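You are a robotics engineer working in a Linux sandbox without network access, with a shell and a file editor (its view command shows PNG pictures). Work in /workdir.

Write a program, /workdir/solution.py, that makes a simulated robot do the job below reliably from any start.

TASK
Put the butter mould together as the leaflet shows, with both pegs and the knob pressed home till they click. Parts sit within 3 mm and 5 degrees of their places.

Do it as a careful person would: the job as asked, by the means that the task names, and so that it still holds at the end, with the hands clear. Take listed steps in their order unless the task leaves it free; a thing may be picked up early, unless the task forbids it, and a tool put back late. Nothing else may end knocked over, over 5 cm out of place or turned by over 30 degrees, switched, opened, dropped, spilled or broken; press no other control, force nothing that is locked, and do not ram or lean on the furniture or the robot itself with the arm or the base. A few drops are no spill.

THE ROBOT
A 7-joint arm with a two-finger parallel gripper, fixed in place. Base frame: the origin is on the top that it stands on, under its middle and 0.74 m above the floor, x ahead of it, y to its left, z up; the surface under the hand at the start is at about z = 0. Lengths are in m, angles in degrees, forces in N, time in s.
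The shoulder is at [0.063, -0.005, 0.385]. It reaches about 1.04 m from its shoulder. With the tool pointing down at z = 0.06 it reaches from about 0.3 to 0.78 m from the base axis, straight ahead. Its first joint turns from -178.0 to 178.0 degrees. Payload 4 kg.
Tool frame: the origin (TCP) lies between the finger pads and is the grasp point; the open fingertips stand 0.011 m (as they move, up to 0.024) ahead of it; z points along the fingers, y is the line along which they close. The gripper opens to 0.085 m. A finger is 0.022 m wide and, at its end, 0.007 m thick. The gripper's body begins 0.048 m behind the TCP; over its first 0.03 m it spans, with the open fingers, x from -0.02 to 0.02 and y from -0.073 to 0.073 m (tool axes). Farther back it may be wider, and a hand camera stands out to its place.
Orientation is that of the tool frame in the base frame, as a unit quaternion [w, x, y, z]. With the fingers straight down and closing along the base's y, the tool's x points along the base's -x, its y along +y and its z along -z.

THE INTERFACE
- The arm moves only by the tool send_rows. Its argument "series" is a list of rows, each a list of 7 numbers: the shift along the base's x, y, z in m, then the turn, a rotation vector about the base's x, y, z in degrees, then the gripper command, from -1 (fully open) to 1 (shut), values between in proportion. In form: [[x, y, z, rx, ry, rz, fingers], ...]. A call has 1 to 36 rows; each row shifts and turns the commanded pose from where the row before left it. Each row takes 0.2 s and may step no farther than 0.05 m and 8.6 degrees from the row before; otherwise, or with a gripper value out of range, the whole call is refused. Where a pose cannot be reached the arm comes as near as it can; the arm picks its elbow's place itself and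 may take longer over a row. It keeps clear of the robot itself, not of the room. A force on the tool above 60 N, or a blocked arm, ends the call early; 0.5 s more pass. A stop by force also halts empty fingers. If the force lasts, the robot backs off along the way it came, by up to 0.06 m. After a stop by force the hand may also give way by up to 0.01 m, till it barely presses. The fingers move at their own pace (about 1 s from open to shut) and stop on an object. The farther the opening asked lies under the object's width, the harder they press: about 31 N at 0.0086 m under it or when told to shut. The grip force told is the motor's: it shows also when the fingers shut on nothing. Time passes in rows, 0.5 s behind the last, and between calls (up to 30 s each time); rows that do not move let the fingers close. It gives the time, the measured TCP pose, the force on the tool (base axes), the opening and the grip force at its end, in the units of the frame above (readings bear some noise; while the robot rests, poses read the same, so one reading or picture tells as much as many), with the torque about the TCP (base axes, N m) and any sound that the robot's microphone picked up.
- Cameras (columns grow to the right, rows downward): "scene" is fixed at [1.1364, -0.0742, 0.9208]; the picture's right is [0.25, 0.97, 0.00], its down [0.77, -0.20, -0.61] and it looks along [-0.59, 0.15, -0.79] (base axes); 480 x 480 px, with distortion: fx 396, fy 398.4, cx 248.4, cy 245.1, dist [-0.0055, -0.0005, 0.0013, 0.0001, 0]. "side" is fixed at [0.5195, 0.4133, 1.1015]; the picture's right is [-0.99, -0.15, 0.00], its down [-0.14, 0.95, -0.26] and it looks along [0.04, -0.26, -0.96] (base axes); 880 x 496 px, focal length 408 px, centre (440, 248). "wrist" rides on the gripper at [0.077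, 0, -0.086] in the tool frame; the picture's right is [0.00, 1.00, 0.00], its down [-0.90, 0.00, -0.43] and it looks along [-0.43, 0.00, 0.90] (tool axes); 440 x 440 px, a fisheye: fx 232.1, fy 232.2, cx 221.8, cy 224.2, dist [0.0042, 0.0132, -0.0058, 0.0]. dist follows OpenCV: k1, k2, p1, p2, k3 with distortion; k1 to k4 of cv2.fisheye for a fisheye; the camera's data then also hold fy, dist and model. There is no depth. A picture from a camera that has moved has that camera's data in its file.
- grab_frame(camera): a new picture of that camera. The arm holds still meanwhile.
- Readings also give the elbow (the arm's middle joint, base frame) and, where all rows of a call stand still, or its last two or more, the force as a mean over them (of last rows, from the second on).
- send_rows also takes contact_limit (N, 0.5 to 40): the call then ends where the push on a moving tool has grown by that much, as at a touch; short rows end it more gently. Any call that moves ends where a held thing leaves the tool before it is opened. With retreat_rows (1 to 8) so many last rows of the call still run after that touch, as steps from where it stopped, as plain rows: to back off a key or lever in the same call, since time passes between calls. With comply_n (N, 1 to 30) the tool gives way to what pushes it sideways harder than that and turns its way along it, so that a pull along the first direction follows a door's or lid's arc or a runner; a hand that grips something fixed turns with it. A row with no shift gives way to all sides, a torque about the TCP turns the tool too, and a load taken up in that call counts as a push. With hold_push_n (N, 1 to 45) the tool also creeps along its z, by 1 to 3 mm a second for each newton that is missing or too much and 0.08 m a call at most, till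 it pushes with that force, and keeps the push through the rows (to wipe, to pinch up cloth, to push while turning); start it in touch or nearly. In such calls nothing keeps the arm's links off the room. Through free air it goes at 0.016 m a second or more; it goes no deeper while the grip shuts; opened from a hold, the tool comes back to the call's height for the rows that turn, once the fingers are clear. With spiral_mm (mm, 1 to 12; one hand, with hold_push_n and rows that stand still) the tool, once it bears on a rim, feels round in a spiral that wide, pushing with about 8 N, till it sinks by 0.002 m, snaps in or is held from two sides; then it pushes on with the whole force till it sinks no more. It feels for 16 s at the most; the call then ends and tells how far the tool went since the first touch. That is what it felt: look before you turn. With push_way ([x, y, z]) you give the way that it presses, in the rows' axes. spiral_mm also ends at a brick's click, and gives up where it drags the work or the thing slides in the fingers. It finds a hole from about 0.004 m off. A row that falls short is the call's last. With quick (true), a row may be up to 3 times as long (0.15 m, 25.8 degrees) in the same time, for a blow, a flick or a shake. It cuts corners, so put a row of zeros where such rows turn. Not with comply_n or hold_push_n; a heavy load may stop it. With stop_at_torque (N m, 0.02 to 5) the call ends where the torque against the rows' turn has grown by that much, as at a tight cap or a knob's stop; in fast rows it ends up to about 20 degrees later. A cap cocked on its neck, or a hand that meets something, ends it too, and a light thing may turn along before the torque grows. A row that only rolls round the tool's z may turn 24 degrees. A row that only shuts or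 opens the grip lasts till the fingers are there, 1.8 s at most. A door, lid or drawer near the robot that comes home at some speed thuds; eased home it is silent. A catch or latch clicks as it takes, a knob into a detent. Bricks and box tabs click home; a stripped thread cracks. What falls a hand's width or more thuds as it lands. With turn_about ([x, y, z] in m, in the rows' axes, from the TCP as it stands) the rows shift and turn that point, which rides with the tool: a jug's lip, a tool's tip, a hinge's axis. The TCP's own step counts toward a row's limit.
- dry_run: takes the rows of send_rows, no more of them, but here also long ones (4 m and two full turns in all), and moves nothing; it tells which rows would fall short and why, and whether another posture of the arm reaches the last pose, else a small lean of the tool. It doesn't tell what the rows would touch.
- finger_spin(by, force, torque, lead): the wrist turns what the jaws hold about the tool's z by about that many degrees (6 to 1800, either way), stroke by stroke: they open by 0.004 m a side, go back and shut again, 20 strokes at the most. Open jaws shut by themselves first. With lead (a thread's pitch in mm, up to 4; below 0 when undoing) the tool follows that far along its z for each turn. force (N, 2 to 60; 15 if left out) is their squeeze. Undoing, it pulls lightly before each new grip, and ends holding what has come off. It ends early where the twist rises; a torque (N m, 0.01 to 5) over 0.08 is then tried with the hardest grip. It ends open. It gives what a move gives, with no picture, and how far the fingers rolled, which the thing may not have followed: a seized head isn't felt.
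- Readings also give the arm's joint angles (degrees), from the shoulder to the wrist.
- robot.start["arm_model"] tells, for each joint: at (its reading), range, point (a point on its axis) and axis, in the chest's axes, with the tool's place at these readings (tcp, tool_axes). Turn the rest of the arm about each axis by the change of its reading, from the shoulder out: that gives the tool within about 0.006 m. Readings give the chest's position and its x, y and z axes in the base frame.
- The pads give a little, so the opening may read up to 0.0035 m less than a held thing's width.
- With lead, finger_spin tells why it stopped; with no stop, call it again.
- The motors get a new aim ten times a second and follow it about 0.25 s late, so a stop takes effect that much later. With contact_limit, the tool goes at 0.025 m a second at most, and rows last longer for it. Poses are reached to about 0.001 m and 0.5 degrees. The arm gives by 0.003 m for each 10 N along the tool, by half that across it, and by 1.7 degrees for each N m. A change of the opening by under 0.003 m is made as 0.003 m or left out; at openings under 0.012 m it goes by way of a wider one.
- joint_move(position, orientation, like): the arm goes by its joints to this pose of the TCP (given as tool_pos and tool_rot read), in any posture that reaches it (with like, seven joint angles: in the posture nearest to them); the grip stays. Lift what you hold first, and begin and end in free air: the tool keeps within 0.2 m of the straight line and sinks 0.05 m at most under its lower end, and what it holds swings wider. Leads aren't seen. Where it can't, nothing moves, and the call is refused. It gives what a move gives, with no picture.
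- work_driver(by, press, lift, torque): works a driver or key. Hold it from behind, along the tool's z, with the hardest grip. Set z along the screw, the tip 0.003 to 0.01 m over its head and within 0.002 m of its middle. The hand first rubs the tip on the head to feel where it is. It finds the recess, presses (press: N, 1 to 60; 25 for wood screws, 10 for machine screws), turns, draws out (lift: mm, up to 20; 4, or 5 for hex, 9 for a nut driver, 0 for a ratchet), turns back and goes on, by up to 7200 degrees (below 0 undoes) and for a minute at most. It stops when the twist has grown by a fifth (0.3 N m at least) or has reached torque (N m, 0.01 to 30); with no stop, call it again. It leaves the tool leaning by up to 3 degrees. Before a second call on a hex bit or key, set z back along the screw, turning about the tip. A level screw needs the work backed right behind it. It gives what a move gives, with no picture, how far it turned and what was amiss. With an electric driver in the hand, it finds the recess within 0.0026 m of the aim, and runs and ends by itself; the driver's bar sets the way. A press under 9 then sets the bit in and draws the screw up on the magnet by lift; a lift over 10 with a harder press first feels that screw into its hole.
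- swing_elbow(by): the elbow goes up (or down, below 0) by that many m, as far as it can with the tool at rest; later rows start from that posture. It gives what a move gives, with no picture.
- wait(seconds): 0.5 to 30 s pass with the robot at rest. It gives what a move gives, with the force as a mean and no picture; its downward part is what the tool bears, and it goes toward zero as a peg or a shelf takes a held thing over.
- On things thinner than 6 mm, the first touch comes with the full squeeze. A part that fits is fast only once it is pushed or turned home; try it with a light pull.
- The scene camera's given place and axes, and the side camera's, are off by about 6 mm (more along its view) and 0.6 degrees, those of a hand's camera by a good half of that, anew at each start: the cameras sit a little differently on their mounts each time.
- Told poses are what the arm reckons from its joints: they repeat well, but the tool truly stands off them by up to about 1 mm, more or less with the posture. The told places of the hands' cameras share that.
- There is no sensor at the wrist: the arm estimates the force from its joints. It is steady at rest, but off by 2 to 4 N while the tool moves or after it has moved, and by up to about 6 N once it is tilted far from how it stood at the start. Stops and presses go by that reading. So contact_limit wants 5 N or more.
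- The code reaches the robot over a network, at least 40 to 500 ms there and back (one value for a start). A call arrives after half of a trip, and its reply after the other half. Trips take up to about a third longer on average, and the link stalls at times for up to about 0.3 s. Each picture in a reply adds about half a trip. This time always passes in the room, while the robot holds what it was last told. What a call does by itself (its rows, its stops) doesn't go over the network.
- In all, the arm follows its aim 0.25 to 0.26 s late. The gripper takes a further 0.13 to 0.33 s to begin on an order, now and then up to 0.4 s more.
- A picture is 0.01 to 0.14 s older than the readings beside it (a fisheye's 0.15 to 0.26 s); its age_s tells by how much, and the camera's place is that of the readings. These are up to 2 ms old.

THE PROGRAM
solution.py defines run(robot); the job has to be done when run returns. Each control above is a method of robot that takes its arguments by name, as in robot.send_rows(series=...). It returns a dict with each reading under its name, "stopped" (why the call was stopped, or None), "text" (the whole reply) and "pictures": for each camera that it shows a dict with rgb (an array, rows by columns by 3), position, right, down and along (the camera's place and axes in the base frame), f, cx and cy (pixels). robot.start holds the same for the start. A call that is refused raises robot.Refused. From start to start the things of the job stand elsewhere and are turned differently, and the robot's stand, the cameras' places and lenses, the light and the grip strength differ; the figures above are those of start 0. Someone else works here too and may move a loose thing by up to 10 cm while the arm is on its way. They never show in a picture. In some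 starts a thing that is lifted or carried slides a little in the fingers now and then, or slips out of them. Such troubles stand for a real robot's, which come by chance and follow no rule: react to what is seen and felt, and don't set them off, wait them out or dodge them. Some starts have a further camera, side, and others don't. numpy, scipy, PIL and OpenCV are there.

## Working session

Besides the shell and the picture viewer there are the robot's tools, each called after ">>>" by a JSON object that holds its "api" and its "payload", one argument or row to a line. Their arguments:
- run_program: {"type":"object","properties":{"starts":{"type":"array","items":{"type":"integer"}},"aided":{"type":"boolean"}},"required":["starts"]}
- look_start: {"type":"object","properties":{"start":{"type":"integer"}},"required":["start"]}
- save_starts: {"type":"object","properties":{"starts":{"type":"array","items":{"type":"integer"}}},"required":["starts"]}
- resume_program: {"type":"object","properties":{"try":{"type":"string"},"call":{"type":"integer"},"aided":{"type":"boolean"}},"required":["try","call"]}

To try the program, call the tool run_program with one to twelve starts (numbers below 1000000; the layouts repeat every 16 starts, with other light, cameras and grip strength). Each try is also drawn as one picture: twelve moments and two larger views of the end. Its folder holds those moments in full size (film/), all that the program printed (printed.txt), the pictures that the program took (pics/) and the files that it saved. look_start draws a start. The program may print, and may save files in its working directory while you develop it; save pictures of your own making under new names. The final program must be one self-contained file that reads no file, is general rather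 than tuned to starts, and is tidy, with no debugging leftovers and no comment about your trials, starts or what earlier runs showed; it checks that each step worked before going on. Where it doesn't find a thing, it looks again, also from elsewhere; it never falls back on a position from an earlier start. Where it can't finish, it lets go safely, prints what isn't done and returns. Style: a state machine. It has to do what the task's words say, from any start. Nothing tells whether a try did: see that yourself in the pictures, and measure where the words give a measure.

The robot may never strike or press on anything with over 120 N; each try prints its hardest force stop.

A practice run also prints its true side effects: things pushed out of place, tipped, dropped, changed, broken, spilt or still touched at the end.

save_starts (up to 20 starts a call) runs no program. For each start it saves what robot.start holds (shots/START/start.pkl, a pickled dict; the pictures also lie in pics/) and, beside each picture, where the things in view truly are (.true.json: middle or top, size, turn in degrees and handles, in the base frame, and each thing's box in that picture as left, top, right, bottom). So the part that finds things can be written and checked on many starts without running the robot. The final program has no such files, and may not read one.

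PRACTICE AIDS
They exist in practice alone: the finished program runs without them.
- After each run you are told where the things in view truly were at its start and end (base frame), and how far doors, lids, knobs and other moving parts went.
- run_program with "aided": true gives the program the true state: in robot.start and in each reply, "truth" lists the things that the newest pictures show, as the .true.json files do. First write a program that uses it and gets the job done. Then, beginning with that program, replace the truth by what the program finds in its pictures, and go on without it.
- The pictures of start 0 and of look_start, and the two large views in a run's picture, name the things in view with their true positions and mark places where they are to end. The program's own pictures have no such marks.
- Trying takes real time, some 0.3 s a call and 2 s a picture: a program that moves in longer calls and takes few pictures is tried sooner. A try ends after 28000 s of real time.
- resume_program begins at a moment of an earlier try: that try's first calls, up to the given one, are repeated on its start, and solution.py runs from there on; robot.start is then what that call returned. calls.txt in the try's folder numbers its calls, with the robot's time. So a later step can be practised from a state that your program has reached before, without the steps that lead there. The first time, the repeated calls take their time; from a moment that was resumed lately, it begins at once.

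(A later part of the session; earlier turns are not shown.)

```bash
cd /workdir; cat src/10_geom* src/20_parts* src/30_vision*
```

```text
import collections
import copy
import functools
import itertools

import cv2
import numpy as np
from scipy import linalg, ndimage
from scipy.spatial import ConvexHull, cKDTree
from scipy.spatial.transform import Rotation

MM = 1e-3
X, Y, Z = np.eye(3)


# ---------------------------------------------------------------- poses (4 x 4 matrices)

def pose(R=None, p=(0, 0, 0)):
    T = np.eye(4)
    if R is not None:
        T[:3, :3] = R
    T[:3, 3] = p
    return T


def turn(axis, degrees):
    return cv2.Rodrigues(np.radians(degrees) * np.asarray(axis, float))[0]


def spin(axis, degrees):
    return pose(turn(axis, degrees))


def shift(x=0.0, y=0.0, z=0.0):
    return pose(None, (x, y, z))


def moved(T, by):
    return pose(T[:3, :3], T[:3, 3] + by)


def inv(T):
    return pose(T[:3, :3].T, -T[:3, :3].T @ T[:3, 3])


def apply(T, P):
    return np.asarray(P, float) @ T[:3, :3].T + T[:3, 3]


def unit(v):
    v = np.asarray(v, float)
    return v / np.maximum(np.linalg.norm(v, axis=-1, keepdims=True), 1e-12)


def rotvec(R):
    return Rotation.from_matrix(R).as_rotvec()


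def step_pose(d):
    return pose(Rotation.from_rotvec(d[3:]).as_matrix(), d[:3])


def pose_step(T):
    return np.r_[T[:3, 3], rotvec(T[:3, :3])]


def between(A, B, share):
    """The pose that lies this share of the way from A to B."""
    R = Rotation.from_rotvec(share * rotvec(B[:3, :3] @ A[:3, :3].T)).as_matrix()
    return pose(R @ A[:3, :3], A[:3, 3] + share * (B[:3, 3] - A[:3, 3]))


def apart(A, B):
    """The distance and the angle between two poses."""
    return np.linalg.norm(A[:3, 3] - B[:3, 3]), np.degrees(np.linalg.norm(rotvec(A[:3, :3] @ B[:3, :3].T)))


def frame_at(p):
    return pose(None, p)


def heading(v):
    return float(np.degrees(np.arctan2(v[1], v[0])))


def angle(a, b):
    return float(np.degrees(np.arccos(np.clip(unit(a) @ unit(b), -1, 1))))


def wrap(degrees, period=360.0):
    return (degrees + period / 2) % period - period / 2


def aligning(a, b):
    """The least rotation that takes direction a to direction b."""
    axis = np.cross(a, b)
    if np.linalg.norm(axis) < 1e-9:
        axis = np.cross(a, X if abs(a[0]) < 0.9 else Y)
    return turn(unit(axis), angle(a, b))


# ---------------------------------------------------------------- shapes (given in mm, kept in m)

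def thinned(points, gap):
    """The points, less those that lie within `gap` of an earlier one that is kept."""
    keep, tree = np.ones(len(points), bool), cKDTree(points)
    for i in range(len(points)):
        if keep[i]:
            keep[tree.query_ball_point(points[i], gap)] = False
            keep[i] = True
    return points[keep]


class Piece:
    """A convex solid."""

    def __init__(self, corners):
        self.corners = np.asarray(corners, float) * MM
        self.planes = np.unique(ConvexHull(self.corners).equations.round(7), axis=0)
        self.centre = (self.corners.min(0) + self.corners.max(0)) / 2
        self.radius = np.linalg.norm(self.corners - self.centre, axis=1).max()

    def distance(self, P):
        return (P @ self.planes[:, :3].T + self.planes[:, 3]).max(-1)

    def outline(self):
        return self.corners if self.radius < 0.05 else self.skin(self.radius / 4)

    def skin(self, spacing):
        """Points about `spacing` apart all over the solid, its corners among them."""
        points = [self.corners]
        for a, b, c in self.corners[ConvexHull(self.corners).simplices]:
            n = int(max(np.linalg.norm([b - a, c - a, c - b], axis=1)) / spacing * 1.5) + 1
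            i, j = np.triu_indices(n + 1)
            points.append(a + np.outer(i, b - a) / n + np.outer(n - j, c - a) / n)
        points = np.concatenate(points)
        rank = (np.abs(points @ self.planes[:, :3].T + self.planes[:, 3]) < 1e-6).sum(1)
        return thinned(points[np.argsort(-rank, kind="stable")], 0.75 * spacing)

    def hides(self, P, eye, slack):
        """Which of the points the solid hides from the eye."""
        hidden = np.zeros(len(P), bool)
        ray = eye - P
        t = np.clip(((self.centre - P) * ray).sum(1) / (ray * ray).sum(1), 0, 1)
        near = np.linalg.norm(P + t[:, None] * ray - self.centre, axis=1) < self.radius + abs(slack)
        if near.any():
            out = P[near] @ self.planes[:, :3].T + self.planes[:, 3] + slack
            rate = ray[near] @ self.planes[:, :3].T
            at = -out / np.where(np.abs(rate) < 1e-12, 1e-12, rate)
            enter = np.where(rate <= -1e-12, at, 0).max(1, initial=0)
            leave = np.where(rate > -1e-12, at, 1).min(1, initial=1)
            hidden[near] = enter < leave
        return hidden


def ring(r, z, n, at=(0, 0)):
    a = np.arange(n) * 2 * np.pi / n
    return np.c_[at[0] + r * np.cos(a), at[1] + r * np.sin(a), np.full(n, float(z))]


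class Shape:
    """A union of convex pieces, with the edges by which a camera can follow it; `inlay` has its thin bright lines."""

    def __init__(self, spacing=2.5):
        self.spacing = spacing
        self.pieces, self.smooth, self.inlay = [], [], None
        self.points, self.tangents = np.zeros((0, 3)), np.zeros((0, 3))

    def line(self, a, b):
        a, b = np.array(a, float), np.array(b, float)
        length = np.linalg.norm(b - a)
        if length > 3.5:
            t = np.linspace(1.7, length - 1.7, max(1, round((length - 3.4) / self.spacing) + 1)) / length
            self.points = np.r_[self.points, (a + t[:, None] * (b - a)) * MM]
            self.tangents = np.r_[self.tangents, np.tile(unit(b - a), (len(t), 1))]
        return self

    def loop(self, corners):
        for a, b in zip(corners, np.roll(corners, -1, axis=0)):
            self.line(a, b)
        return self

    def rectangle(self, x0, x1, y0, y1, z):
        return self.loop([(x0, y0, z), (x1, y0, z), (x1, y1, z), (x0, y1, z)])

    def circle(self, r, z, at=(0, 0)):
        n = max(20, round(2 * np.pi * r / self.spacing))
        self.points = np.r_[self.points, ring(r, z, n, at) * MM]
        self.tangents = np.r_[self.tangents, np.cross(Z, ring(1, 0, n))]
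        return self

    def solid(self, x0, x1, y0, y1, z0, z1):
        self.pieces.append(Piece(list(itertools.product((x0, x1), (y0, y1), (z0, z1)))))
        return self

    def box(self, x0, x1, y0, y1, z0, z1, foot=True):
        self.solid(x0, x1, y0, y1, z0, z1).rectangle(x0, x1, y0, y1, z1)
        if foot:
            self.rectangle(x0, x1, y0, y1, z0)
        for x, y in itertools.product((x0, x1), (y0, y1)):
            self.line((x, y, z0), (x, y, z1))
        return self

    def lathe(self, profile):
        """A convex turned piece round z; the profile lists (radius, height)."""
        self.pieces.append(Piece(np.concatenate([ring(r, z, 16) for r, z in profile])))
        self.smooth.append(np.concatenate([ring(r, z, 48) for r, z in profile]) * MM)
        return self

    def tube(self, inner, profile):
        """A turned piece with a bore, made of sectors."""
        rings = np.array([ring(r, z, 16) for r, z in profile + [(inner, profile[0][1]), (inner, profile[-1][1])]])
        self.pieces += [Piece(np.r_[rings[:, k - 1], rings[:, k]]) for k in range(16)]
        self.smooth.append(np.concatenate([ring(r, z, 48) for r, z in profile]) * MM)
        return self.circle(inner, profile[0][1]).circle(inner, profile[-1][1])

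    def add(self, other, T):
        for piece in other.pieces:
            self.pieces.append(Piece(apply(T, piece.corners) / MM))
        self.smooth += [apply(T, cloud) for cloud in other.smooth]
        self.points = np.r_[self.points, apply(T, other.points)]
        self.tangents = np.r_[self.tangents, other.tangents @ T[:3, :3].T]
        return self

    def hides(self, P, eye, slack):
        hidden = np.zeros(len(P), bool)
        for piece in self.pieces:
            hidden |= piece.hides(P, eye, slack)
        return hidden

    def distance(self, P):
        return np.min([piece.distance(P) for piece in self.pieces], axis=0)

    def skin(self, spacing):
        spacing = max(spacing, max(piece.radius for piece in self.pieces) / 16)
        points = np.concatenate([piece.skin(spacing) for piece in self.pieces])
        return points[self.distance(points) > -0.1 * MM]

    def flesh(self, low, high):
        """Points spread evenly through the inside."""
        points = np.random.default_rng(0).uniform(low, high, (3000, 3))
        return points[self.distance(points) < 0][:300]

    def contour(self, eye):
        """Points and tangents of the edges and outlines that the eye sees (shape's own frame)."""
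        P, T = [self.points], [self.tangents]
        for cloud in self.smooth:
            view = aligning(unit(cloud.mean(0) - eye), Z)
            q = (cloud - eye) @ view.T
            flat = q[:, :2] / q[:, 2:] * np.linalg.norm(cloud.mean(0) - eye)
            order = ConvexHull(flat).vertices
            order = np.r_[order, order[0]]
            run = np.r_[0, np.cumsum(np.linalg.norm(np.diff(flat[order], axis=0), axis=1))]
            s = np.arange(0, run[-1], 0.6 * self.spacing * MM)
            along = lambda u: np.stack([np.interp(u % run[-1], run, c) for c in cloud[order].T], 1)
            P.append(along(s))
            T.append(unit(along(s + 0.5 * MM) - along(s - 0.5 * MM)))
        P, T = np.concatenate(P), np.concatenate(T)
        seen = ~self.hides(P, eye, 0.15 * MM)
        return P[seen], T[seen]
# ---------------------------------------------------------------- the things of the job

class Kind:
    """What is known of a sort of thing: shape, colour, how it can lie and where the jaws can take it.

    `rests` are the directions of its own frame that may point up, the usual ones first; it may be laid down on the
    first `steady` of them. `holds` are (closing axis, width, point between the pads, awkwardness). `flips` are the
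    axes of half turns about its middle that leave it as it was; a `round` thing is the same at any turn about its z.
    `dyed` is the body that shows the colour, where that is not the whole shape.
    """

    def __init__(self, name, shape, colour, rests=(Z,), steady=1, holds=(), flips=(), round=False, dyed=None):
        self.name, self.shape, self.colour, self.holds, self.round = name, shape, colour, holds, round
        self.steady, self.dyed = steady, (dyed or shape).pieces
        self.corners = np.concatenate([piece.corners for piece in shape.pieces])
        self.middle = (self.corners.min(0) + self.corners.max(0)) / 2
        self.half = self.corners.max(0) - self.middle
        self.radius = np.linalg.norm(self.corners - self.middle, axis=1).max()
        self.skin = shape.skin(5 * MM if self.radius > 0.03 else 3 * MM)
        self.flesh = shape.flesh(self.corners.min(0), self.corners.max(0))
        self.flips = [np.eye(4)] + [shift(*self.middle) @ spin(axis, 180) @ shift(*-self.middle) for axis in flips]
        turns = range(0, 360, 15) if round else [0]
        self.symmetries = np.array([flip @ spin(Z, degrees) for flip in self.flips for degrees in turns])
        self.rests = []
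        for up in rests:
            T = pose(aligning(unit(up), Z))
            self.rests.append(moved(T, -np.r_[apply(T, self.middle)[:2], apply(T, self.corners)[:, 2].min()]))

    def apart(self, A, B):
        """The distance and the angle between two poses, leaving out what makes no difference to the thing."""
        return (np.linalg.norm(apply(A, self.middle) - apply(B, self.middle)),
                min(angle(A[:3, 2], (B @ flip)[:3, 2]) if self.round else apart(A, B @ flip)[1] for flip in self.flips))


class Thing:
    """One thing in the room; T is its pose, or None while it is not found."""

    def __init__(self, kind, T=None):
        self.kind, self.T = kind, T

    @property
    def middle(self):
        return apply(self.T, self.kind.middle)

    def distance(self, P):
        return self.kind.shape.distance(apply(inv(self.T), P))


def holds(axis, width, awkwardness, x=0, y=0, z=0):
    """Holds of one sort at every combination of these places (mm)."""
    return [(axis, width, point, awkwardness) for point in itertools.product(*map(np.atleast_1d, (x, y, z)))]


def base_shape():
    shape = Shape().box(-119.7, 119.7, -74.9, 74.9, 0, 19, foot=False).box(-109.75, 109.75, -54.8, 54.8, 19, 32)
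    shape.rectangle(-30.6, 30.6, -14.3, 14.3, 32)
    for k in (-1, 1):
        shape.rectangle(-75.3, 75.3, k * 25.6, k * 38.3, 32)
        shape.box(k * 96 - 10.8, k * 96 + 10.8, -10.8, 10.8, 32, 90).circle(3.9, 90, (k * 96, 0))
    return shape


def wall_shape(length, height, notch, root, notches_up):
    inner, outer = notch
    level = (lambda z: z) if notches_up else (lambda z: height - z)
    half = [(length, 0), (length, height), (outer, height), (outer, root), (inner, root), (inner, height)]
    outline = [(x, level(z)) for x, z in half] + [(-x, level(z)) for x, z in half[::-1]]
    shape = Shape()
    for y in (-5.9, 5.9):
        shape.loop([(x, y, z) for x, z in outline])
    for x, z in outline:
        shape.line((x, -5.9, z), (x, 5.9, z))
    shape.solid(-length, length, -5.9, 5.9, level(0), level(root)).solid(-inner, inner, -5.9, 5.9, 0, height)
    return shape.solid(outer, length, -5.9, 5.9, 0, height).solid(-length, -outer, -5.9, 5.9, 0, height)


def block_shape():
    shape = Shape().box(-49.4, 49.4, -25.4, 25.4, 8, 20).solid(-30, 30, -14, 14, 0, 8)
    shape.inlay = Shape().solid(-49.4, 49.4, -25.4, 25.4, 8, 20)
    for k in (-1, 1):
        shape.inlay.line((-43, k * 21.25, 20), (43, k * 21.25, 20)).line((k * 45.4, -19, 20), (k * 45.4, 19, 20))
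    return shape


def board_shape():
    shape = Shape().box(-120, 120, -120, 120, 0, 8, foot=False).add(PEG_HOLDER, np.eye(4))
    return shape.solid(-65, -55, 54, 118, 8, 16).solid(55, 65, 54, 118, 8, 16)


def rack_shape():
    shape = Shape().box(-90, 90, -110, 110, 0, 8, foot=False)
    for slot, side in itertools.product((-81, -27, 27, 81), (-9.5, 9.5)):
        shape.solid(-21, 21, slot + side - 2, slot + side + 2, 8, 18)
    return shape


def leaflet_shape():
    shape = Shape(10).loop([(-210, -96, 0), (210, -96, 0), (210, 39, 265), (-210, 39, 265)])
    shape.pieces.append(Piece([(x, y, z) for x in (-210, 210) for y, z in ((-96, 0), (39, 265), (96, 0))]))
    return shape


PEG_HOLDER = Shape().box(-110, -20, -100, -70, 8, 26, foot=False).circle(4.5, 26, (-90, -85)).circle(4.5, 26, (-40, -85))
PLINTH = Shape().solid(-110, 110, -55, 55, 19, 32)
BASE = Kind("base", base_shape(), "wood", flips=[Z], dyed=PLINTH)
RACK = Kind("slotted board", rack_shape(), "slate", flips=[Z], dyed=Shape().solid(-90, 90, -110, 110, 0, 8))
BOARD = Kind("butter board", board_shape(), "slate", dyed=Shape().solid(-120, 120, -120, 120, 0, 8))
STAND = Kind("robot's stand", Shape().solid(-100, 121, -140, 209, 60, 98).solid(-100, 140, -90, 90, 0, 60)
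             .solid(-85, -15, 115, 185, 0, 900), "slate")
LEAFLET = Kind("leaflet", leaflet_shape(), "white")
BLOCK = Kind("carved block", block_shape(), "carved", rests=[Z, -Z, X, Y], steady=3, flips=[Z],
< truncated lines 373-593 >
...            brass=np.maximum(warm * (0.3 * (1 - dark) + 0.7 * yellow), 0.9 * glare),
                    white=grey * np.maximum(soft(level[..., 0] - 0.45, 0.05), glare) + 0.4 * warm,
                    slate=grey * (1 - 0.3 * glare) + 0.6 * warm)
        return {name: suits.astype(np.float16) for name, suits in maps.items()}


def grow(mask, by):
    disc = cv2.getStructuringElement(cv2.MORPH_ELLIPSE, (2 * by + 1, 2 * by + 1))
    return cv2.dilate(mask.astype(np.uint8), disc) > 0


def sample(image, q):
    q = np.asarray(q, np.float32)
    flat = q.reshape(-1, 2)
    rows = np.resize(flat, (-(-max(len(flat), 1) // 1024), 1024, 2))
    out = cv2.remap(image, rows, None, cv2.INTER_LINEAR, borderMode=cv2.BORDER_REPLICATE)
    return out.reshape((-1,) + image.shape[2:])[:len(flat)].reshape(q.shape[:-1] + image.shape[2:])


# ---------------------------------------------------------------- fitting shapes to edges

def visible_contour(view, shape, T, others):
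    """The shape's contour at pose T, less what is hidden and what runs too close together to tell apart."""
    local, tangent = shape.contour(apply(inv(T), view.eye))
    P = apply(T, local)
    q = view.project(P)
    keep = view.free[view.pixel(q)]
    for other in others:
        back = inv(other.T)
        keep[keep] = ~other.kind.shape.hides(apply(back, P[keep]), apply(back, view.eye), 0.3 * MM)
    local, P, q, tangent = local[keep], P[keep], q[keep], tangent[keep]
    along = view.project(P + tangent @ T[:3, :3].T * 0.2 * MM) - q
    keep = np.linalg.norm(along, axis=1) > 0.3 * view.focal[0] * 0.2 * MM / np.linalg.norm(P - view.eye, axis=1)
    normal = unit(along)[:, ::-1] * (1, -1)
    if len(q) > 1:
        i, j = cKDTree(q).query_pairs(5.0, output_type="ndarray").T
        gap = np.abs(((q[j] - q[i]) * normal[i]).sum(1))
        crowded = (np.abs((normal[i] * normal[j]).sum(1)) > 0.95) & (gap > 0.9) & (gap < 2.8)
        top = np.where(P[i, 2] > P[j, 2] + 3 * MM, i, np.where(P[j, 2] > P[i, 2] + 3 * MM, j, -1))
        keep[i[crowded & (top != i)]] = keep[j[crowded & (top != j)]] = False
    return local[keep], normal[keep]


def find_edges(view, q, normal, reach):
    """For each point, the offset (px) along its normal of the likeliest edge, and that edge's strength."""
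    s = np.arange(-reach - 1.5, reach + 1.51, 0.5)
    side = normal[:, ::-1] * (1, -1)
    line = q[:, None] + s[None, :, None] * normal[:, None]
    colour = sum(sample(view.image, line + k * side[:, None]) for k in (-1.4, 0, 1.4)) / 3
    level = (colour[:, 2:] + colour[:, :-2]).mean(2) / 2
    slope = np.linalg.norm(colour[:, 2:] - colour[:, :-2], axis=2) / np.sqrt(level + 25) * 11
    s, slope = s[1:-1], 0.35 * level if view.lined else slope
    peak = (slope[:, 1:-1] >= slope[:, :-2]) & (slope[:, 1:-1] > slope[:, 2:])
    merit = np.where(peak, np.sqrt(slope[:, 1:-1]) * np.exp(-0.5 * (s[1:-1] / (0.8 * reach)) ** 2), 0)
    k = merit.argmax(1) + 1
    rows = np.arange(len(q))
    a, b, c = slope[rows, k - 1], slope[rows, k], slope[rows, k + 1]
    offset = s[k] + 0.25 * np.clip((a - c) / np.minimum(a - 2 * b + c, -1e-6), -1, 1)
    return offset, np.where(merit.max(1) > 0, b, 0)


def edge_terms(view, contour, T, reach):
    """Per contour point: its place, how its picture moves along the normal with it, the edge's offset, a weight."""
    P, normal = apply(T, contour[0]), contour[1]
    q = view.project(P)
    offset, strength = find_edges(view, q, normal, reach)
    grad = np.stack([((view.project(P + 1e-5 * e) - q) * normal).sum(1) / 1e-5 for e in np.eye(3)], 1)
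    return P, grad, offset, np.clip((strength - 4) / 12, 0, 1) / (1 + (offset / (0.3 * reach)) ** 2) ** 2


def jacobian(frame, P, grad):
    R = frame[:3, :3]
    return np.c_[grad @ R, np.cross(P - frame[:3, 3], grad) @ R]


def spread(*mm_and_degrees):
    return np.r_[np.array(mm_and_degrees[:3]) * MM, np.radians(mm_and_degrees[3:])]


def fit(shape, T, views, others, frame, sigma, reaches):
    """Moves the shape from T till its contour lies on the edges; `sigma` is how far it may be off in `frame`.

    Gives the pose, and the share of the contour that has found an edge, the worst direction counting half.
    """
    start, d = inv(frame) @ T, np.zeros(6)
    pairs = [pair for view in views
             for pair in (zip(view.parted(), (shape, shape.inlay)) if shape.inlay else [(view, shape)])]
    for k, reach in enumerate(reaches):
        if k % 3 == 0:
            contours = [(view, visible_contour(view, drawn, T, others)) for view, drawn in pairs]
        terms = [edge_terms(view, contour, T, reach) for view, contour in contours if len(contour[0])]
        if sum(len(term[0]) for term in terms) < 8:
            return T, 0.0
        P, grad, offset, weight = map(np.concatenate, zip(*terms))
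        J = jacobian(moved(frame, frame[:3, :3] @ d[:3]), P, grad)
        d = d + np.linalg.solve(J.T @ (J * weight[:, None]) + np.diag(sigma ** -2.0),
                                J.T @ (weight * offset) - d / sigma ** 2)
        T = frame @ step_pose(d) @ start
    J = jacobian(frame_at(P.mean(0)), P, grad)[:, :2]
    every = J.T @ J + np.eye(2)
    weakest = linalg.eigvalsh(J.T @ (J * weight[:, None]), every)[0]
    return T, float(weight.mean() + weakest) / 2


class Likeness:
    """How a held part looks from the hand. It keeps to the same pixels for as long as it doesn't slide."""

    def __init__(self, view, kind, seat):
        self.down, view = view.down, view.from_hand()
        inside = view.silhouette(kind.shape.pieces, seat, 1) & view.free
        strength = np.linalg.norm(view.grain, axis=2) * inside
        best = np.argsort(-strength, axis=None)[:min(inside.sum() // 2, 2400) + 1:2]
        self.pixels = np.c_[np.unravel_index(best, inside.shape)][:, ::-1]
        self.grain = view.grain.reshape(-1, 2)[best]
        self.points = apply(seat, kind.shape.contour(apply(inv(seat), view.eye))[0])
        self.nearest = cKDTree(view.project(self.points)).query(self.pixels)[1]

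    def slide(self, view, pads, knocked):
        """The move (tool frame) by which the part has plainly slid between the pads, or None.

        By its own weight it only slides down; a part that was `knocked` may have gone any way, and swung.
        """
        downward = np.linspace(self.down, view.down, 1 + int(abs(self.down - view.down) / 15 + 0.7))
        ways = [(way, 0.0) for way in downward] + [(view.down + off, 0.02) for off in (-90, -35, 35, 90, 180) if knocked]
        swings = (0, 3, -3, 6, -6, 10, -10, 15, -15, 21, -21, 28, -28) if knocked else (0,)
        moves, odds = [], []
        for (way, toll), mm, degrees in itertools.product(ways, np.arange(0, 22, 0.5), swings):
            if toll * mm < 0.13:
                moves.append(frame_at(pads + mm * MM * turn(Y, way)[:, 2]) @ spin(Y, degrees) @ frame_at(-pads))
                odds.append(0 if mm < 0.7 and not degrees else 0.07 + (0.003 + toll) * mm + 0.04 * abs(degrees) ** 0.4)
        view, moves = view.from_hand(), np.array(moves)
        flow = view.project(np.einsum("mij,pj->mpi", moves[:, :3, :3], self.points) + moves[:, None, :3, 3])
        flow -= view.project(self.points)
        grain = sample(view.grain * view.free[..., None], np.float32(self.pixels) + np.float32(flow)[:, self.nearest])
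        best = np.argmax((grain * self.grain).sum((1, 2)) * (1 - np.array(odds)))
        return moves[best] if odds[best] else None


def calibrate(camera, shape, T, views, height=0.1):
    """Fits the camera's seat on its mount together with the pose of a thing that stands within `height` mm of z = 0.

    What is known of the seat already counts, and each view may be off by as much as the arm errs.
    """
    errors, tools, views = np.zeros((len(views), 6)), [view.tool for view in views], list(map(copy.copy, views))
    known = linalg.block_diag(np.diag(spread(30, 30, height, 0.05, 0.05, 7) ** -2.0), np.linalg.inv(camera.doubt),
                              *[np.diag(spread(0.5, 0.5, 0.5, 0.08, 0.08, 0.08) ** -2.0)] * len(views))
    level, seat = pose(turn(Z, heading(T[:3, 0])), np.r_[T[:2, 3], 0]), camera.mount
    for reach in (10, 10, 8, 8, 6, 6, 4, 4, 3, 3, 2.5, 2.5):
        H, g = known, -known @ np.r_[pose_step(inv(level) @ T), pose_step(inv(seat) @ camera.mount), errors.ravel()]
        for view, tool, error, which in zip(views, tools, errors, np.eye(len(views))):
            view.tool = tool @ step_pose(error)
            contour = visible_contour(view, shape, T, [])
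            if len(contour[0]):
                P, grad, offset, weight = edge_terms(view, contour, T, reach)
                J = np.c_[jacobian(T, P, grad), -jacobian(view.T, P, grad), np.kron(which, -jacobian(view.tool, P, grad))]
                H, g = H + J.T @ (J * weight[:, None]), g + J.T @ (weight * offset)
        d = np.linalg.solve(H, g)
        T, camera.mount, errors = T @ step_pose(d[:6]), camera.mount @ step_pose(d[6:12]), errors + d[12:].reshape(-1, 6)
    camera.doubt, camera.margin = 2 * np.linalg.inv(H)[6:12, 6:12], 5
    return T


# ---------------------------------------------------------------- finding things

def unexplained(view, kind, others):
    """The view's map of the kind's colour, toned down where other things account for it."""
    colour = view.colours[kind.colour].astype(np.float32)
    for other in others:
        if other.kind.holds or other.kind.colour == "wood" and not kind.round or other.kind.colour == kind.colour:
            mask = view.silhouette(other.kind.shape.pieces, other.T, 1)
            colour[mask] = np.minimum(colour[mask], 0.3 if kind.colour != "slate" else 0.5)
    return colour


def colour_match(kind, T, views, others):
    """How much more of the kind's colour lies inside its outline than just round it."""
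    inside, outside = [np.zeros(0)], [np.full(5, 0.5)]
    for view in views:
        if view.sees(view.project(apply(T, kind.middle))):
            body = view.silhouette(kind.dyed, T)
            colour = unexplained(view, kind, others)
            inside.append(colour[~grow(~body, 1) & view.clear])
            outside.append(colour[grow(body, 4) & ~grow(body, 1) & view.clear])
    inside, outside = np.concatenate(inside), np.concatenate(outside)
    return float(inside.mean() - outside.mean()) if len(inside) > 10 else 0.0


@functools.lru_cache(maxsize=None)
def probes(kind, rest):
    """Points in a resting thing, most just under its top, and points in the air round it, with weights."""
    T, step = kind.rests[rest], max(2 * MM, kind.radius / 22)
    corners = apply(T, kind.corners)
    x, y = [np.arange(-n, n + 1) * step for n in np.ceil((np.abs(corners[:, :2]).max(0) + 10 * MM) / step + 1)]
    z = np.arange(corners[:, 2].max() - 2 * MM, 0, -max(2 * MM, step / 2))
    P = np.stack(np.meshgrid(x, y, z, indexing="ij"), -1).reshape(-1, len(z), 3)
    depth = np.min([piece.distance(apply(inv(T), P)) for piece in kind.dyed], axis=0)
    depth = np.maximum(depth, -0.5 * MM)
    top = (depth < depth.min(1, keepdims=True) + 0.2 * MM).argmax(1)
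    P, depth = P[np.arange(len(P)), top], depth.min(1)
    inner, outer = P[depth < 0], P[(depth > 2 * MM) & (depth < 3 * MM + max(4 * MM, step))]
    inner, outer = [Q[np.random.default_rng(0).permutation(len(Q))[:100]] for Q in (inner, outer)]
    if kind.holds:
        inner = np.r_[inner, apply(T, kind.flesh[:len(inner) // 2])]
    return np.r_[inner, outer], np.r_[np.full(len(inner), 1 / len(inner)), np.full(len(outer), -1 / len(outer))]


class Chart:
    """The colours that a set of views agree on, over a patch of the table and the air above it."""

    def __init__(self, views, low, high, cell=3 * MM):
        self.views, self.cell = views, cell
        lines = [a + cell * np.arange(4 * np.ceil((b - a) / cell / 4)) for a, b in zip(low, high)]
        self.grid = np.stack(np.meshgrid(*lines, indexing="ij"), -1)
        self.coarse = (self.grid[1::4, 1::4] + self.grid[2::4, 2::4]) / 2

    def storeys(self, images):
        """A function that gives the agreement of the images, one for each view, at the height of a storey."""
        pairs = [cv2.merge([np.sqrt(image) * view.clear, view.clear.astype(np.float32)])
                 for view, image in zip(self.views, images)]

        def fine(values):
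            return cv2.resize(values.astype(np.float32), None, fx=4, fy=4)

        @functools.lru_cache(maxsize=None)
        def storey(number):
            P = np.dstack([self.coarse, np.full(self.coarse.shape[:2], number * 2 * self.cell)])
            total = sum(fine(np.clip(unit(view.eye - P)[..., [2, 2]] - 0.5, 0, 1) ** 2)
                        * cv2.remap(pair, fine(view.project(P)), None, cv2.INTER_LINEAR)
                        for view, pair in zip(self.views, pairs))
            return (total[..., 0] / (total[..., 1] + 1e-4)) ** 2

        return storey

    def propose(self, kind, rest, level, storeys, allowed, count):
        """The poses at which the colour in the storeys best fills the kind's outline."""
        points, weight = probes(kind, rest)
        numbers, storey = np.unique(np.rint((points[:, 2] + level) / (2 * self.cell)).astype(int), return_inverse=True)
        volume = np.array([storeys(number) for number in numbers])
        filled = ndimage.uniform_filter(volume[np.bincount(storey[weight > 0]).argmax()], 1 + 2 * int(kind.round) * 3)
        allowed = allowed & (filled > (0.1 if kind.round else 0.25))
        if kind.radius > 42 * self.cell:
            allowed[::2], allowed[:, ::2] = False, False
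        cells = np.flatnonzero(allowed)
        upright = kind.round and abs(kind.rests[rest][2, 2]) > 0.99
        period = 180 if any(abs((kind.rests[rest] @ F @ inv(kind.rests[rest]))[0, 0] + 1) < 1e-3 and
                            (kind.rests[rest] @ F @ inv(kind.rests[rest]))[2, 2] > 0.99 for F in kind.flips) else 360
        yaws = [0] if upright else np.arange(0, period, np.clip(round(0.3 / kind.radius), 4, 15))
        found = []
        for yaw in yaws:
            i, j = np.rint(points @ turn(Z, yaw)[:2].T / self.cell).astype(int).T
            offsets = (storey * allowed.shape[0] + i) * allowed.shape[1] + j
            score = np.concatenate([volume.take(some[:, None] + offsets, mode="clip") @ weight
                                    for some in np.array_split(cells, 1 + len(cells) // 1000)])
            best = np.argsort(-score)[:150]
            found += [(score[k], *self.grid.reshape(-1, 2)[cells[k]], yaw) for k in best if score[k] > 0.15]
        found, chosen = np.array(sorted(found, reverse=True)).reshape(-1, 4), []
        while len(found) and len(chosen) < count:
            score, x, y, yaw = found[0]
            chosen.append((score, shift(x, y, level) @ spin(Z, yaw) @ kind.rests[rest]))
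            found = found[(np.hypot(found[:, 1] - x, found[:, 2] - y) > max(8 * MM, 0.3 * kind.radius))
                          | (np.abs(wrap(found[:, 3] - yaw, period)) > 35)]
        return chosen
```

```bash
cd /workdir; cat src/50_job* | head -c 29000
```

```text
# ---------------------------------------------------------------- the job

SURVEY = ((0.45, -45, 0.38), (0.52, -25, 0.38), (0.56, -5, 0.35), (0.45, 15, 0.33), (0.38, 40, 0.33), (0.36, 62, 0.33),
          (0.38, 84, 0.33))
PATIENCE = 15


class Job:
    """The state machine: each state is a method that does one thing, checks it, and gives the next state."""

    def __init__(self, robot):
        self.robot, self.arm = robot, Arm(robot)
        self.camera, self.world = Camera(robot.start["pictures"]["wrist"], self.arm.measured), World()
        self.planner = Planner(self.world, self.arm.kinematics)
        self.visits = collections.Counter()
        self.step = self.part = self.plan = self.stance = self.views = None
        self.grip = self.likeness = self.goal = None
        self.early, self.entry = 0.0, np.zeros(3)
        self.shunned, self.spots, self.hunches = [], [], []
        self.misses, self.slides, self.presses, self.dropped = 0, 0, 0, False

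    def run(self):
        state = self.survey
        while state:
            self.visits[state.__name__] += 1
            if self.visits[state.__name__] > PATIENCE:
                state = self.give_up
            try:
                state = state()
            except Exception as fault:
                print(f"Fault in {state.__name__}: {fault!r}")
                state = None if state == self.give_up else self.give_up

    # ---- looking

    def picture(self):
        shot = self.robot.grab_frame(camera="wrist")["pictures"]["wrist"]
        view = View(shot, self.camera, self.arm.measured[:3, 3], self.arm.width)
        return view if self.world.edges is None else self.world.screen(view)

    def vantage(self, p, distance, aside=0.0, yaw=0.0, pitch=0.0):
        """A free tool pose from which the camera sees p at about this distance, turned so if it can be."""
        azimuth = heading(p - self.arm.kinematics.shoulder)
        options = []
        for more, swing, lean in itertools.product((0, 0.04, 0.08), (0, 45, -45, 90, -90), (0, 15, -15, 30)):
            R = tool_pose((0, 0, 0), azimuth + 180 + yaw + swing, pitch + lean)[:3, :3]
            T = pose(R, p - R @ (self.camera.nominal[:3, 3] + (distance + more) * unit((-0.15, aside, 1))))
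            options.append((self.arm.kinematics.strain(T) + more / 0.02 + abs(swing) / 45 + abs(lean) / 20, T))
        for cost, T in sorted(options, key=lambda option: option[0]):
            if np.isfinite(cost) and self.planner.clearance([T], SPAN) > 0.02:
                return T
        return None

    def look_from(self, poses):
        return [self.picture() for T in poses if T is not None and self.travel(T)]

    def look_at(self, p, distance=0.19):
        """Two views of a spot, from either side; each new look at it is taken from somewhere else."""
        yaw = (0, 40, -40, 80, -80)[(self.visits["locate"] - 1) % 5]
        return self.look_from([self.vantage(p, distance, aside, yaw) for aside in (-0.28, 0.28)])

    def look_round(self):
        """Views of the whole table, from a little elsewhere each time."""
        by = (0, 1, -1)[(self.visits["survey"] + self.visits["search"] - 1) % 3]
        return self.look_from([self.arm.kinematics.outward(radius + 0.05 * by, azimuth + 8 * by, height)
                               for radius, azimuth, height in SURVEY])

    def sight_part(self, view, doubt):
        """Follows the part's slides in the fingers and tells whether it slid; with `doubt` its seat is fitted anew."""
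        kind, seat = self.part.kind, inv(self.grip)
        pads = (fingertip(self.plan.width) - 8 * MM) * Z
        slide = self.likeness.slide(view, pads, knocked=self.misses and not kind.round)
        if slide is not None:
            seat, self.slides = slide @ seat, self.slides + 1
            self.likeness = Likeness(view, kind, seat)
        if doubt:
            leeway = spread(0.25 * doubt, 0.15, 0.15 * doubt, 0.15, 0.2 * doubt, 0.3)
            seat = fit(kind.shape, seat, [view.from_hand()], [], frame_at(pads), leeway, (3 + doubt / 2, 3, 2.5, 2.5))[0]
        self.grip, self.part.T = inv(seat), self.arm.measured @ seat
        return slide is not None

    def sight_hole(self, view):
        """Where the yoke's hole for the peg is, counted from its proper place."""
        yoke = self.world.mould.T @ next(step.T for step in STEPS if step.kind is YOKE)
        hole, found = np.r_[self.step.T[:2, 3], 12 * MM], [(0.35, yoke)]
        for pivot, degrees in itertools.product((0 * hole, -hole), (0, 1.5, -1.5, 3, -3, 5, -5)):
            T = yoke @ frame_at(pivot) @ spin(Z, degrees) @ frame_at(-pivot)
            T, support = fit(YOKE.shape, T, [view], [self.part], T, spread(1, 1, 0.05, 0.02, 0.02, 1), (6, 5, 4, 3, 2.5, 2.5))
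            found.append((support - 0.01 * abs(degrees), T))
        return (apply(max(found, key=lambda entry: entry[0])[1], hole) - apply(yoke, hole)) * (1, 1, 0)

    # ---- judging

    def holding(self):
        return self.grip is not None and -5 * MM < self.arm.width - self.plan.width < 4 * MM

    def astray(self):
        """Whether the hand has been pushed so far to one side that the part must have turned in the fingers."""
        return np.linalg.norm((self.arm.measured - self.hover(0))[:2, 3]) > 6 * MM

    def in_place(self, T):
        distance, degrees = self.step.kind.apart(T, self.world.mould.T @ self.step.T)
        return distance < 2.4 * MM and degrees < (1.5 if self.step.kind is YOKE else 4)

    def verdict(self):
        """The state that follows if the part is home, or stands in its place ready to be pressed; else None."""
        part, step = self.part, self.step
        rise = part.middle[2] - apply(step.T, step.kind.middle)[2]
        if step.clicks and self.presses < 2 and rise < step.depth - 4 * MM and self.in_place(moved(part.T, -rise * Z)):
            return self.press
        return self.end_step if self.in_place(part.T) and not (step.clicks and rise > 1.5 * MM) else None

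    # ---- moving

    def travel(self, T):
        """Takes the hand, with what it holds, to T by a safe way."""
        arm = self.arm
        points, but = hand(round(arm.width / MM))[1][::2], []
        if self.grip is not None:
            points, but = np.r_[points, apply(inv(self.grip), self.part.kind.skin[::3])], [self.part]
        if arm.kinematics.solve(T) is None:
            return False
        up, postures, over = self.planner.route(arm.aim, arm.joints, T, points, *but)
        there = apart(arm.aim, up)[0] < 2 * MM or arm.line(up, 0.025)
        for q in postures:
            there = there and arm.swing(over if q is postures[-1] else arm.kinematics.forward(q), q)
        return there and arm.follow([T] if postures else [over, T], 0.025)

    def hover(self, height):
        """The tool pose that holds the part this high over its place."""
        return self.world.mould.T @ shift(z=height) @ self.goal @ self.grip

    def height(self):
        """How high over its place the held part stands."""
        return self.arm.measured[2, 3] - self.hover(0)[2, 3]

    def lower(self, height, aside):
        """Lets the part down, this far to one side of its place, till it is at the height or meets something."""
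        self.arm.line(moved(self.hover(self.height()), aside), 1.6 * MM)
        self.arm.line(moved(self.hover(height), aside), 1.6 * MM, contact_limit=8)
        return self.height()

    def thread(self, height, aside, enough):
        """Lowers a round part, and tries round about till it is low enough."""
        hops = ring(2.5, 0, 8) if self.misses else ring(1.3, 0, 6)
        reached = self.lower(height, aside)
        for hop in hops * MM:
            if reached < enough or not self.holding():
                break
            self.arm.rise(2.5 * MM)
            reached = self.lower(height, aside + hop)
        return reached < enough

    def slot(self, height, enough):
        """Lowers a square part, and feels round in a spiral if it catches before it is low enough."""
        if self.lower(height, np.zeros(3)) > enough and self.holding():
            self.arm.push_down(10, spiral_mm=3)
            if enough < self.height() < self.step.depth - 3 * MM and not self.astray():
                self.lower(height, np.zeros(3))
        return self.height() < enough and not self.astray()

    def let_go(self, opening):
        arm = self.arm
        self.part.T = arm.measured @ inv(self.grip)
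        arm.jaws(opening)
        self.grip = None
        arm.line(arm.aim @ shift(z=-BACK), 8 * MM)
        arm.jaws(SPAN)

    # ---- states

    def survey(self):
        """Looks over the table and finds the mould and the parts."""
        arm, world, camera = self.arm, self.world, self.camera
        camera.forget()
        arm.rise(max(0.4 - arm.aim[2, 3], 0), 0.02)
        views = self.look_round()
        if len(views) < 3:
            return self.survey
        camera.learn_colour(views)
        chart = Chart(views, world.LOW, world.HIGH, 6 * MM)
        world.learn_table(chart)
        world.find(world.leaflet, chart)
        views = [world.screen(view) for view in views]
        world.mould.T = None
        world.find(world.mould, world.chart(views))
        if world.mould.T is None:
            return self.survey
        world.mould.T = calibrate(camera, BASE.shape, world.mould.T, views)
        chart = world.chart(views)
        world.find_boards(chart)
        for part in world.loose:
            part.T = None
        for part in world.loose:
            world.find(part, chart)
        return self.calibrate

    def calibrate(self):
        """Looks at the base from all round, to learn just where it stands and how the camera sits on the hand."""
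        mould, camera = self.world.mould, self.camera
        known = camera.mount, camera.doubt
        views = self.look_from([self.vantage(mould.middle, 0.2, 0, yaw, pitch)
                                for yaw, pitch in ((-120, 0), (-80, 35), (-20, -30), (20, 0), (80, 35), (120, 0))])
        T = calibrate(camera, BASE.shape, mould.T, views, height=0.7)
        steady = spread(0.3, 0.3, 0.3, 0.05, 0.05, 0.1)
        fits = [fit(BASE.shape, T, [view], [], T, steady, (4, 3, 3)) for view in views]
        if len(views) > 2 and all(support > 0.4 and apart(T, U)[0] < 2.5 * MM for U, support in fits):
            self.arm.set_datum(T[2, 3])
            mould.T = moved(T, -T[2, 3] * Z)
            return self.begin_step
        camera.mount, camera.doubt = known
        return self.calibrate if self.world.sight_mould(views[-1:]) else self.survey

    def begin_step(self):
        if not self.world.todo:
            return self.finish
        self.visits.clear()
        self.step, self.presses, self.dropped, self.arm.clicked = self.world.todo[0], 0, False, False
        self.shunned, self.spots, self.hunches = [], [], []
        return self.choose

    def choose(self):
        self.part = min((part for part in self.world.loose if part.kind is self.step.kind),
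                        key=lambda part: np.inf if part.T is None else np.linalg.norm(part.middle[:2]))
        return self.search if self.part.T is None else self.locate

    def locate(self):
        """Takes a close look at the part where it was last seen."""
        part, spot = self.part, self.part.middle
        self.views = self.look_at(spot)
        score = self.world.track(part, self.views, closely=True, anyhow=self.dropped) if self.views else 0.0
        if score < SURE:
            self.spots.append(part.middle)
            return self.inspect
        return self.locate if np.linalg.norm(part.middle - spot) > 0.04 else self.assess

    def inspect(self):
        """Looks from all round at the spot where the part should be, to find it there however it lies."""
        world, part, step, spot = self.world, self.part, self.step, self.spots[-1][:2]
        top = max(world.mould.kind.corners[:, 2].max(), apply(step.T, step.kind.corners)[:, 2].max())
        spot = np.r_[spot, 0.6 * top if np.linalg.norm(spot - world.mould.middle[:2]) < 0.12 else 0.02]
        self.views = self.look_from([self.vantage(spot, 0.21, 0.38 * aside, 0, 21 * pitch)
                                     for aside, pitch, _ in ring(1, 0, 6) @ turn(Z, 25 * self.visits["inspect"])])
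        guesses, part.T = [] if part.T is None else [part.T], None
        if len(self.views) < 3:
            return self.search
        if world.mould.distance(spot) < 0.08:
            world.sight_mould(self.views)
        world.sight_boards(self.views, spot)
        score, T = world.recognise(part, self.views, spot, guesses)
        if T is None:
            return self.search
        if score < LIKELY and not any(np.all(np.array(part.kind.apart(T, U)) < (4 * MM, 6)) for U in self.hunches):
            self.hunches.append(T)
            return self.search
        part.T = T
        if np.linalg.norm(part.middle[:2] - spot[:2]) > 0.06:
            self.spots.append(part.middle)
            return self.inspect
        return self.assess

    def assess(self):
        """Sees whether the part is in its place already; if not, notes what lies round it."""
        world, part = self.world, self.part
        if world.mould.distance(part.middle) < part.kind.radius + 0.04:
            world.sight_mould(self.views)
        verdict = part.kind is self.step.kind and self.verdict()
        if verdict:
            return verdict
        world.sight_boards(self.views, part.middle)
        for other in world.loose:
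            if other is not part and other.T is not None and other.distance(part.middle) < part.kind.radius + 0.04:
                world.track(other, self.views)
        return self.plan_grip

    def search(self):
        """Looks over the whole table for the parts that are not where they were."""
        world, views = self.world, self.look_round()
        if not views:
            return self.search
        chart = world.chart(views)
        for part in world.loose:
            if part.T is not None and world.judge(part.kind, part.T, views, NEARBY, but=[part])[0] < 0.6:
                part.T = None
        for part in sorted(world.loose, key=lambda part: part is self.part):
            if part.T is None:
                world.find(part, chart, anyhow=part is self.part)
        if self.part.T is not None and all(np.linalg.norm(self.part.middle[:2] - p[:2]) > 0.03 for p in self.spots):
            return self.locate
        self.part.T = self.hunches[-1] if self.hunches and self.visits["search"] % 2 else None
        self.spots.append(world.suspect(self.part.kind, chart, self.spots) if self.part.T is None else self.part.middle)
        return self.inspect

    def plan_grip(self):
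        self.plan = self.planner.choose_grip(self.part, self.step, self.shunned)
        return self.approach if self.plan else self.make_room

    def make_room(self):
        """After a second look, turns to the neighbour that is most in the way of a part that can't be taken."""
        if self.visits["make_room"] == 1:
            return self.locate
        skin = apply(self.part.T, self.part.kind.skin)
        gaps = {other: other.distance(skin).min() for other in self.world.things(self.part) if other.kind.holds}
        for other in sorted(gaps, key=gaps.get):
            if gaps[other] < 0.025 and self.planner.choose_grip(other, self.step):
                self.part = other
                return self.locate
        return self.drag

    def drag(self):
        """Draws a part that can't be gripped toward open ground, with the shut fingertips resting on it."""
        arm, part = self.arm, self.part
        tool, way = self.planner.choose_drag(part) or (None, None)
        if tool is None or not self.travel(moved(tool, 0.05 * Z)):
            return self.locate
        arm.jaws(0)
        arm.line(moved(tool, 0.015 * Z))
        arm.line(moved(tool, -5 * MM * Z), 2 * MM, contact_limit=5)
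        start, resting = arm.aim, arm.force
        for _ in range(round(np.linalg.norm(way) / 0.01)):
            arm.push_down(7, slide=0.01 * unit(way))
            if np.linalg.norm((arm.force - resting)[:2]) > 14:
                break
        part.T = moved(part.T, (arm.aim - start)[:3, 3])
        arm.rise(0.06)
        arm.jaws(SPAN)
        self.dropped = True
        self.spots.append(part.middle)
        return self.inspect

    def approach(self):
        """Brings the hand before the part, and makes sure that the part is still there."""
        world, part, plan = self.world, self.part, self.plan
        if not self.travel(plan.tool @ shift(z=-BACK)):
            self.shunned.append(plan.grip)
            return self.locate
        view, others = self.picture(), world.near(part.middle, part.kind.radius + 0.08, part)
        T, support = fit(part.kind.shape, part.T, [view], [other for other in others if other.kind.colour != "slate"],
                         frame_at(part.middle), spread(1, 1, 0.03, 0.02, 0.02, 1), (6, 5, 4, 3, 2.5, 2.5))
        by_mould = world.mould.distance(apply(T, part.kind.skin)).min() < 0.015
        colour = max(colour_match(part.kind, T, [view], others), 0.55 if by_mould else 0.3)
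        if support + colour < LIKELY or part.kind.apart(T, part.T)[0] > 3.5 * MM:
            self.shunned += [plan.grip] * (self.visits["approach"] > 1)
            return self.locate
        self.plan, part.T = plan._replace(tool=T @ inv(part.T) @ plan.tool), T
        return self.grasp

    def grasp(self):
        arm, plan = self.arm, self.plan
        arm.jaws(plan.opening)
        there = arm.line(plan.tool @ shift(z=-0.045)) and arm.line(plan.tool, 3 * MM, contact_limit=8)
        if there or np.linalg.norm(arm.measured[:3, 3] - plan.tool[:3, 3]) < 1.5 * MM:
            arm.jaws(0)
            self.grip = plan.grip
            if self.holding():
                return self.lift
            self.grip = None
            arm.jaws(plan.opening)
        self.shunned.append(plan.grip)
        arm.line(plan.tool @ shift(z=-BACK), 8 * MM)
        arm.jaws(SPAN)
        return self.locate

    def lift(self):
        arm = self.arm
        self.likeness, self.misses, self.slides = Likeness(self.picture(), self.part.kind, inv(self.grip)), 0, 0
        if not (arm.rise(0.024, 4 * MM) and arm.rise(0.05) and self.holding()):
            return self.recover
        self.sight_part(self.picture(), doubt=3 if self.dropped else 1)
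        return self.carry

    def carry(self):
        """Takes the part to high over its place if the grip will do there, and else turns to laying it down."""
        mould, step, targets = self.world.mould, self.step, self.plan.targets
        if self.slides > (0 if self.part.kind is PLUNGER else 2):
            return self.put_aside
        ways = self.planner.ways(self.part, step)
        for targets in itertools.chain([targets] * (len(targets.poses) > targets.final), ways):
            self.stance = self.planner.put(self.part, self.grip, self.plan.width, targets)
            if self.stance.tool is not None:
                break
        else:
            return self.put_aside
        if self.stance.target >= targets.final:
            return self.lay_down
        release = inv(targets.mould) @ self.stance.tool @ inv(self.grip)
        self.early = apply(release, step.kind.middle)[2] - apply(step.T, step.kind.middle)[2]
        self.goal = shift(z=-self.early) @ release
        overhead = mould.kind.corners[:, 2].max() - step.T[2, 3]
        return self.align if self.travel(self.hover(max(step.depth + 0.045, overhead + 0.02))) else self.recover

    def align(self):
        """Comes down over the place by stages, looking each time at the part in the fingers and at the mould."""
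        arm, world, step = self.arm, self.world, self.step
        for above in (0.025, 0.009, 0.004):
            if not self.holding():
                return self.recover
            view, before = self.picture(), world.mould.T
            slid = self.sight_part(view, doubt=3 if self.misses and above > 0.02 else 0)
            if not world.sight_mould([view]):
                return self.seek_mould
            if slid or apart(before, world.mould.T)[0] > 8 * MM:
                return self.carry if self.visits["align"] % 4 else self.put_aside
            if step.kind is PEG and above > 0.005:
                self.entry = self.sight_hole(view)
            if not arm.line(self.hover(step.depth + above), 8 * MM):
                return self.recover
        return self.insert

    def seek_mould(self):
        """Looks for the mould from high above, with the part in the hand."""
        world = self.world
        views = self.look_from([self.vantage(world.mould.middle, 0.3, aside, 40 * self.visits["seek_mould"] - 60)
                                for aside in (-0.3, 0.3)])
        if not self.holding():
            return self.recover
        for view in views:
            view.free &= ~view.silhouette(self.part.kind.shape.pieces, view.tool @ inv(self.grip), 3)
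            view.clear &= view.free
        self.part.T = self.arm.measured @ inv(self.grip)
        return self.carry if views and world.sight_mould(views) else self.seek_mould

    def insert(self):
        """Lets the part down into its place, feeling for the way where it catches."""
        step, centre = self.step, np.zeros(3)
        bottom = self.early or -3 * MM
        enough = max(self.early, {PEG: 12 * MM, KNOB: 6 * MM}.get(step.kind, 0)) + 2.5 * MM
        if step.kind is PEG:
            inside = (self.thread(step.depth - 8 * MM, self.entry, step.depth - 6 * MM)
                      and self.thread(bottom, centre, enough))
        elif step.kind.round:
            inside = self.thread(bottom, centre, enough)
        else:
            inside = self.slot(bottom, enough)
        if not self.holding():
            return self.recover
        if inside:
            return self.release
        self.misses += 2 if self.astray() else 1
        self.arm.rise(step.depth + 0.04 - self.height(), 5 * MM)
        return self.align if self.misses < 2 else self.put_aside

    def release(self):
        """Centres a part that has play in its place, and lets go."""
        if self.step.kind in (PLUNGER, YOKE):
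            height = max(min(self.height(), 0.5 * MM) + 0.5 * MM, self.early)
            for _ in range(2):
                self.arm.line(self.hover(height), 1 * MM)
        self.let_go(self.stance.opening)
        self.presses = 0
        return self.check

    def press(self):
        """Presses the part home with the shut fingertips, harder and harder till it clicks."""
        arm, step, mould = self.arm, self.step, self.world.mould
        top = apply(mould.T @ step.T, (0, 0, step.kind.corners[:, 2].max() + fingertip(0)))
        tools = [tool_pose(top, heading(mould.T[:3, 0]) + yaw) for yaw in range(0, 360, 30)]
        tool = min(tools, key=lambda T: arm.kinematics.strain(T) + crowding(self.planner.clearance([T], 0, self.part))
                   + 0.002 * angle(T[:3, 0], arm.aim[:3, 0]))
        if not self.travel(moved(tool, 0.05 * Z)):
            return self.press
        self.presses += 1
        arm.jaws(0)
        arm.line(moved(tool, 0.022 * Z))
        arm.line(tool, 1.5 * MM, contact_limit=6)
        arm.press(moved(tool, -3 * MM * Z), 48)
        for height in (0.03, 0.05):
            arm.line(moved(tool, height * Z), 8 * MM)
        arm.jaws(SPAN)
        return self.check

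    def check(self):
        """Looks whether the part sits in its place, home or ready to be pressed; in doubt it is looked at more closely."""
        world, step, part = self.world, self.step, self.part
        if step.clicks and self.arm.clicked:
            return self.end_step if self.presses else self.press
        view, found = self.picture(), []
        world.sight_mould([view])
        for rise in np.arange(0, step.depth - 4 * MM, 2.5 * MM) if step.clicks else [0]:
            T = world.mould.T @ shift(z=rise) @ step.T
            found.append(fit(step.kind.shape, T, [view], [world.mould], frame_at(apply(T, step.kind.middle)),
                             spread(1, 1, 0.5, 0.7, 0.7, 1), (6, 5, 4, 3, 2.5, 2.5)))
        part.T, support = max(found, key=lambda entry: entry[1])
        verdict = support > 0.4 and self.verdict()
        if verdict:
            return verdict
        self.dropped = True
        self.spots.append(part.middle)
        return self.inspect

    def end_step(self):
        self.world.build_in(self.part, self.step)
        return self.begin_step

    def put_aside(self):
        """Chooses where to lay a part that won't go into its place as it is held."""
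        self.stance = self.planner.put_down(self.part, self.grip, self.plan.width)
        return self.give_up if self.stance.tool is None else self.lay_down

    def lay_down(self):
        """Lays the part on a free spot of the table, to take it up anew or to have it out of the way."""
        arm, stance = self.arm, self.stance
        if not (self.travel(moved(stance.tool, 0.03 * Z)) and self.holding()):
            return self.recover
        arm.line(moved(stance.tool, -0.02 * Z), 2 * MM, contact_limit=6)
        self.let_go(stance.opening)
        self.dropped = True
        return self.locate if self.part.kind is self.step.kind else self.choose

    def recover(self):
        """Goes on after a move that fell short, or looks for a part that has left the fingers."""
        arm, part = self.arm, self.part
        part.T = arm.measured @ inv(self.grip)
        arm.jaws(0)
        if self.holding():
            arm.rise(0.02)
            return self.carry if self.visits["recover"] % 3 else self.put_aside
        self.spots.append(part.middle)
        self.grip, self.dropped, part.T = None, True, None
        clear = moved(arm.aim, 0.06 * Z)
        if not arm.line(clear, 0.01):
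            arm.line(clear, 0.01)
        arm.jaws(SPAN)
        return self.inspect

    def finish(self):
        self.arm.rise(0.08)
        print("The butter mould is put together.")

    def give_up(self):
        """Sets down what the hand holds, clears the hand, and tells what is left to do."""
        arm = self.arm
        if self.holding():
            stance = self.planner.put_down(self.part, self.grip, self.plan.width)
            if stance.tool is not None:
                self.travel(moved(stance.tool, 0.03 * Z))
            arm.rise(-arm.aim[2, 3], 4 * MM, contact_limit=6)
            self.let_go(self.plan.opening)
        arm.rise(0.08)
        print("Not done:", ", ".join(step.kind.name for step in self.world.todo))


def run(robot):
    Job(robot).run()
```

```bash
cd /workdir; cat src/50_job* | tail -c +29001; wc -c src/*
```

```text
  9428 src/10_geom.py
 10984 src/20_parts.py
 22004 src/30_vision.py
  6512 src/32_relief.py
 14701 src/35_world.py
  7147 src/40_arm.py
 14381 src/45_plan.py
 26598 src/50_job.py
111755 total
```

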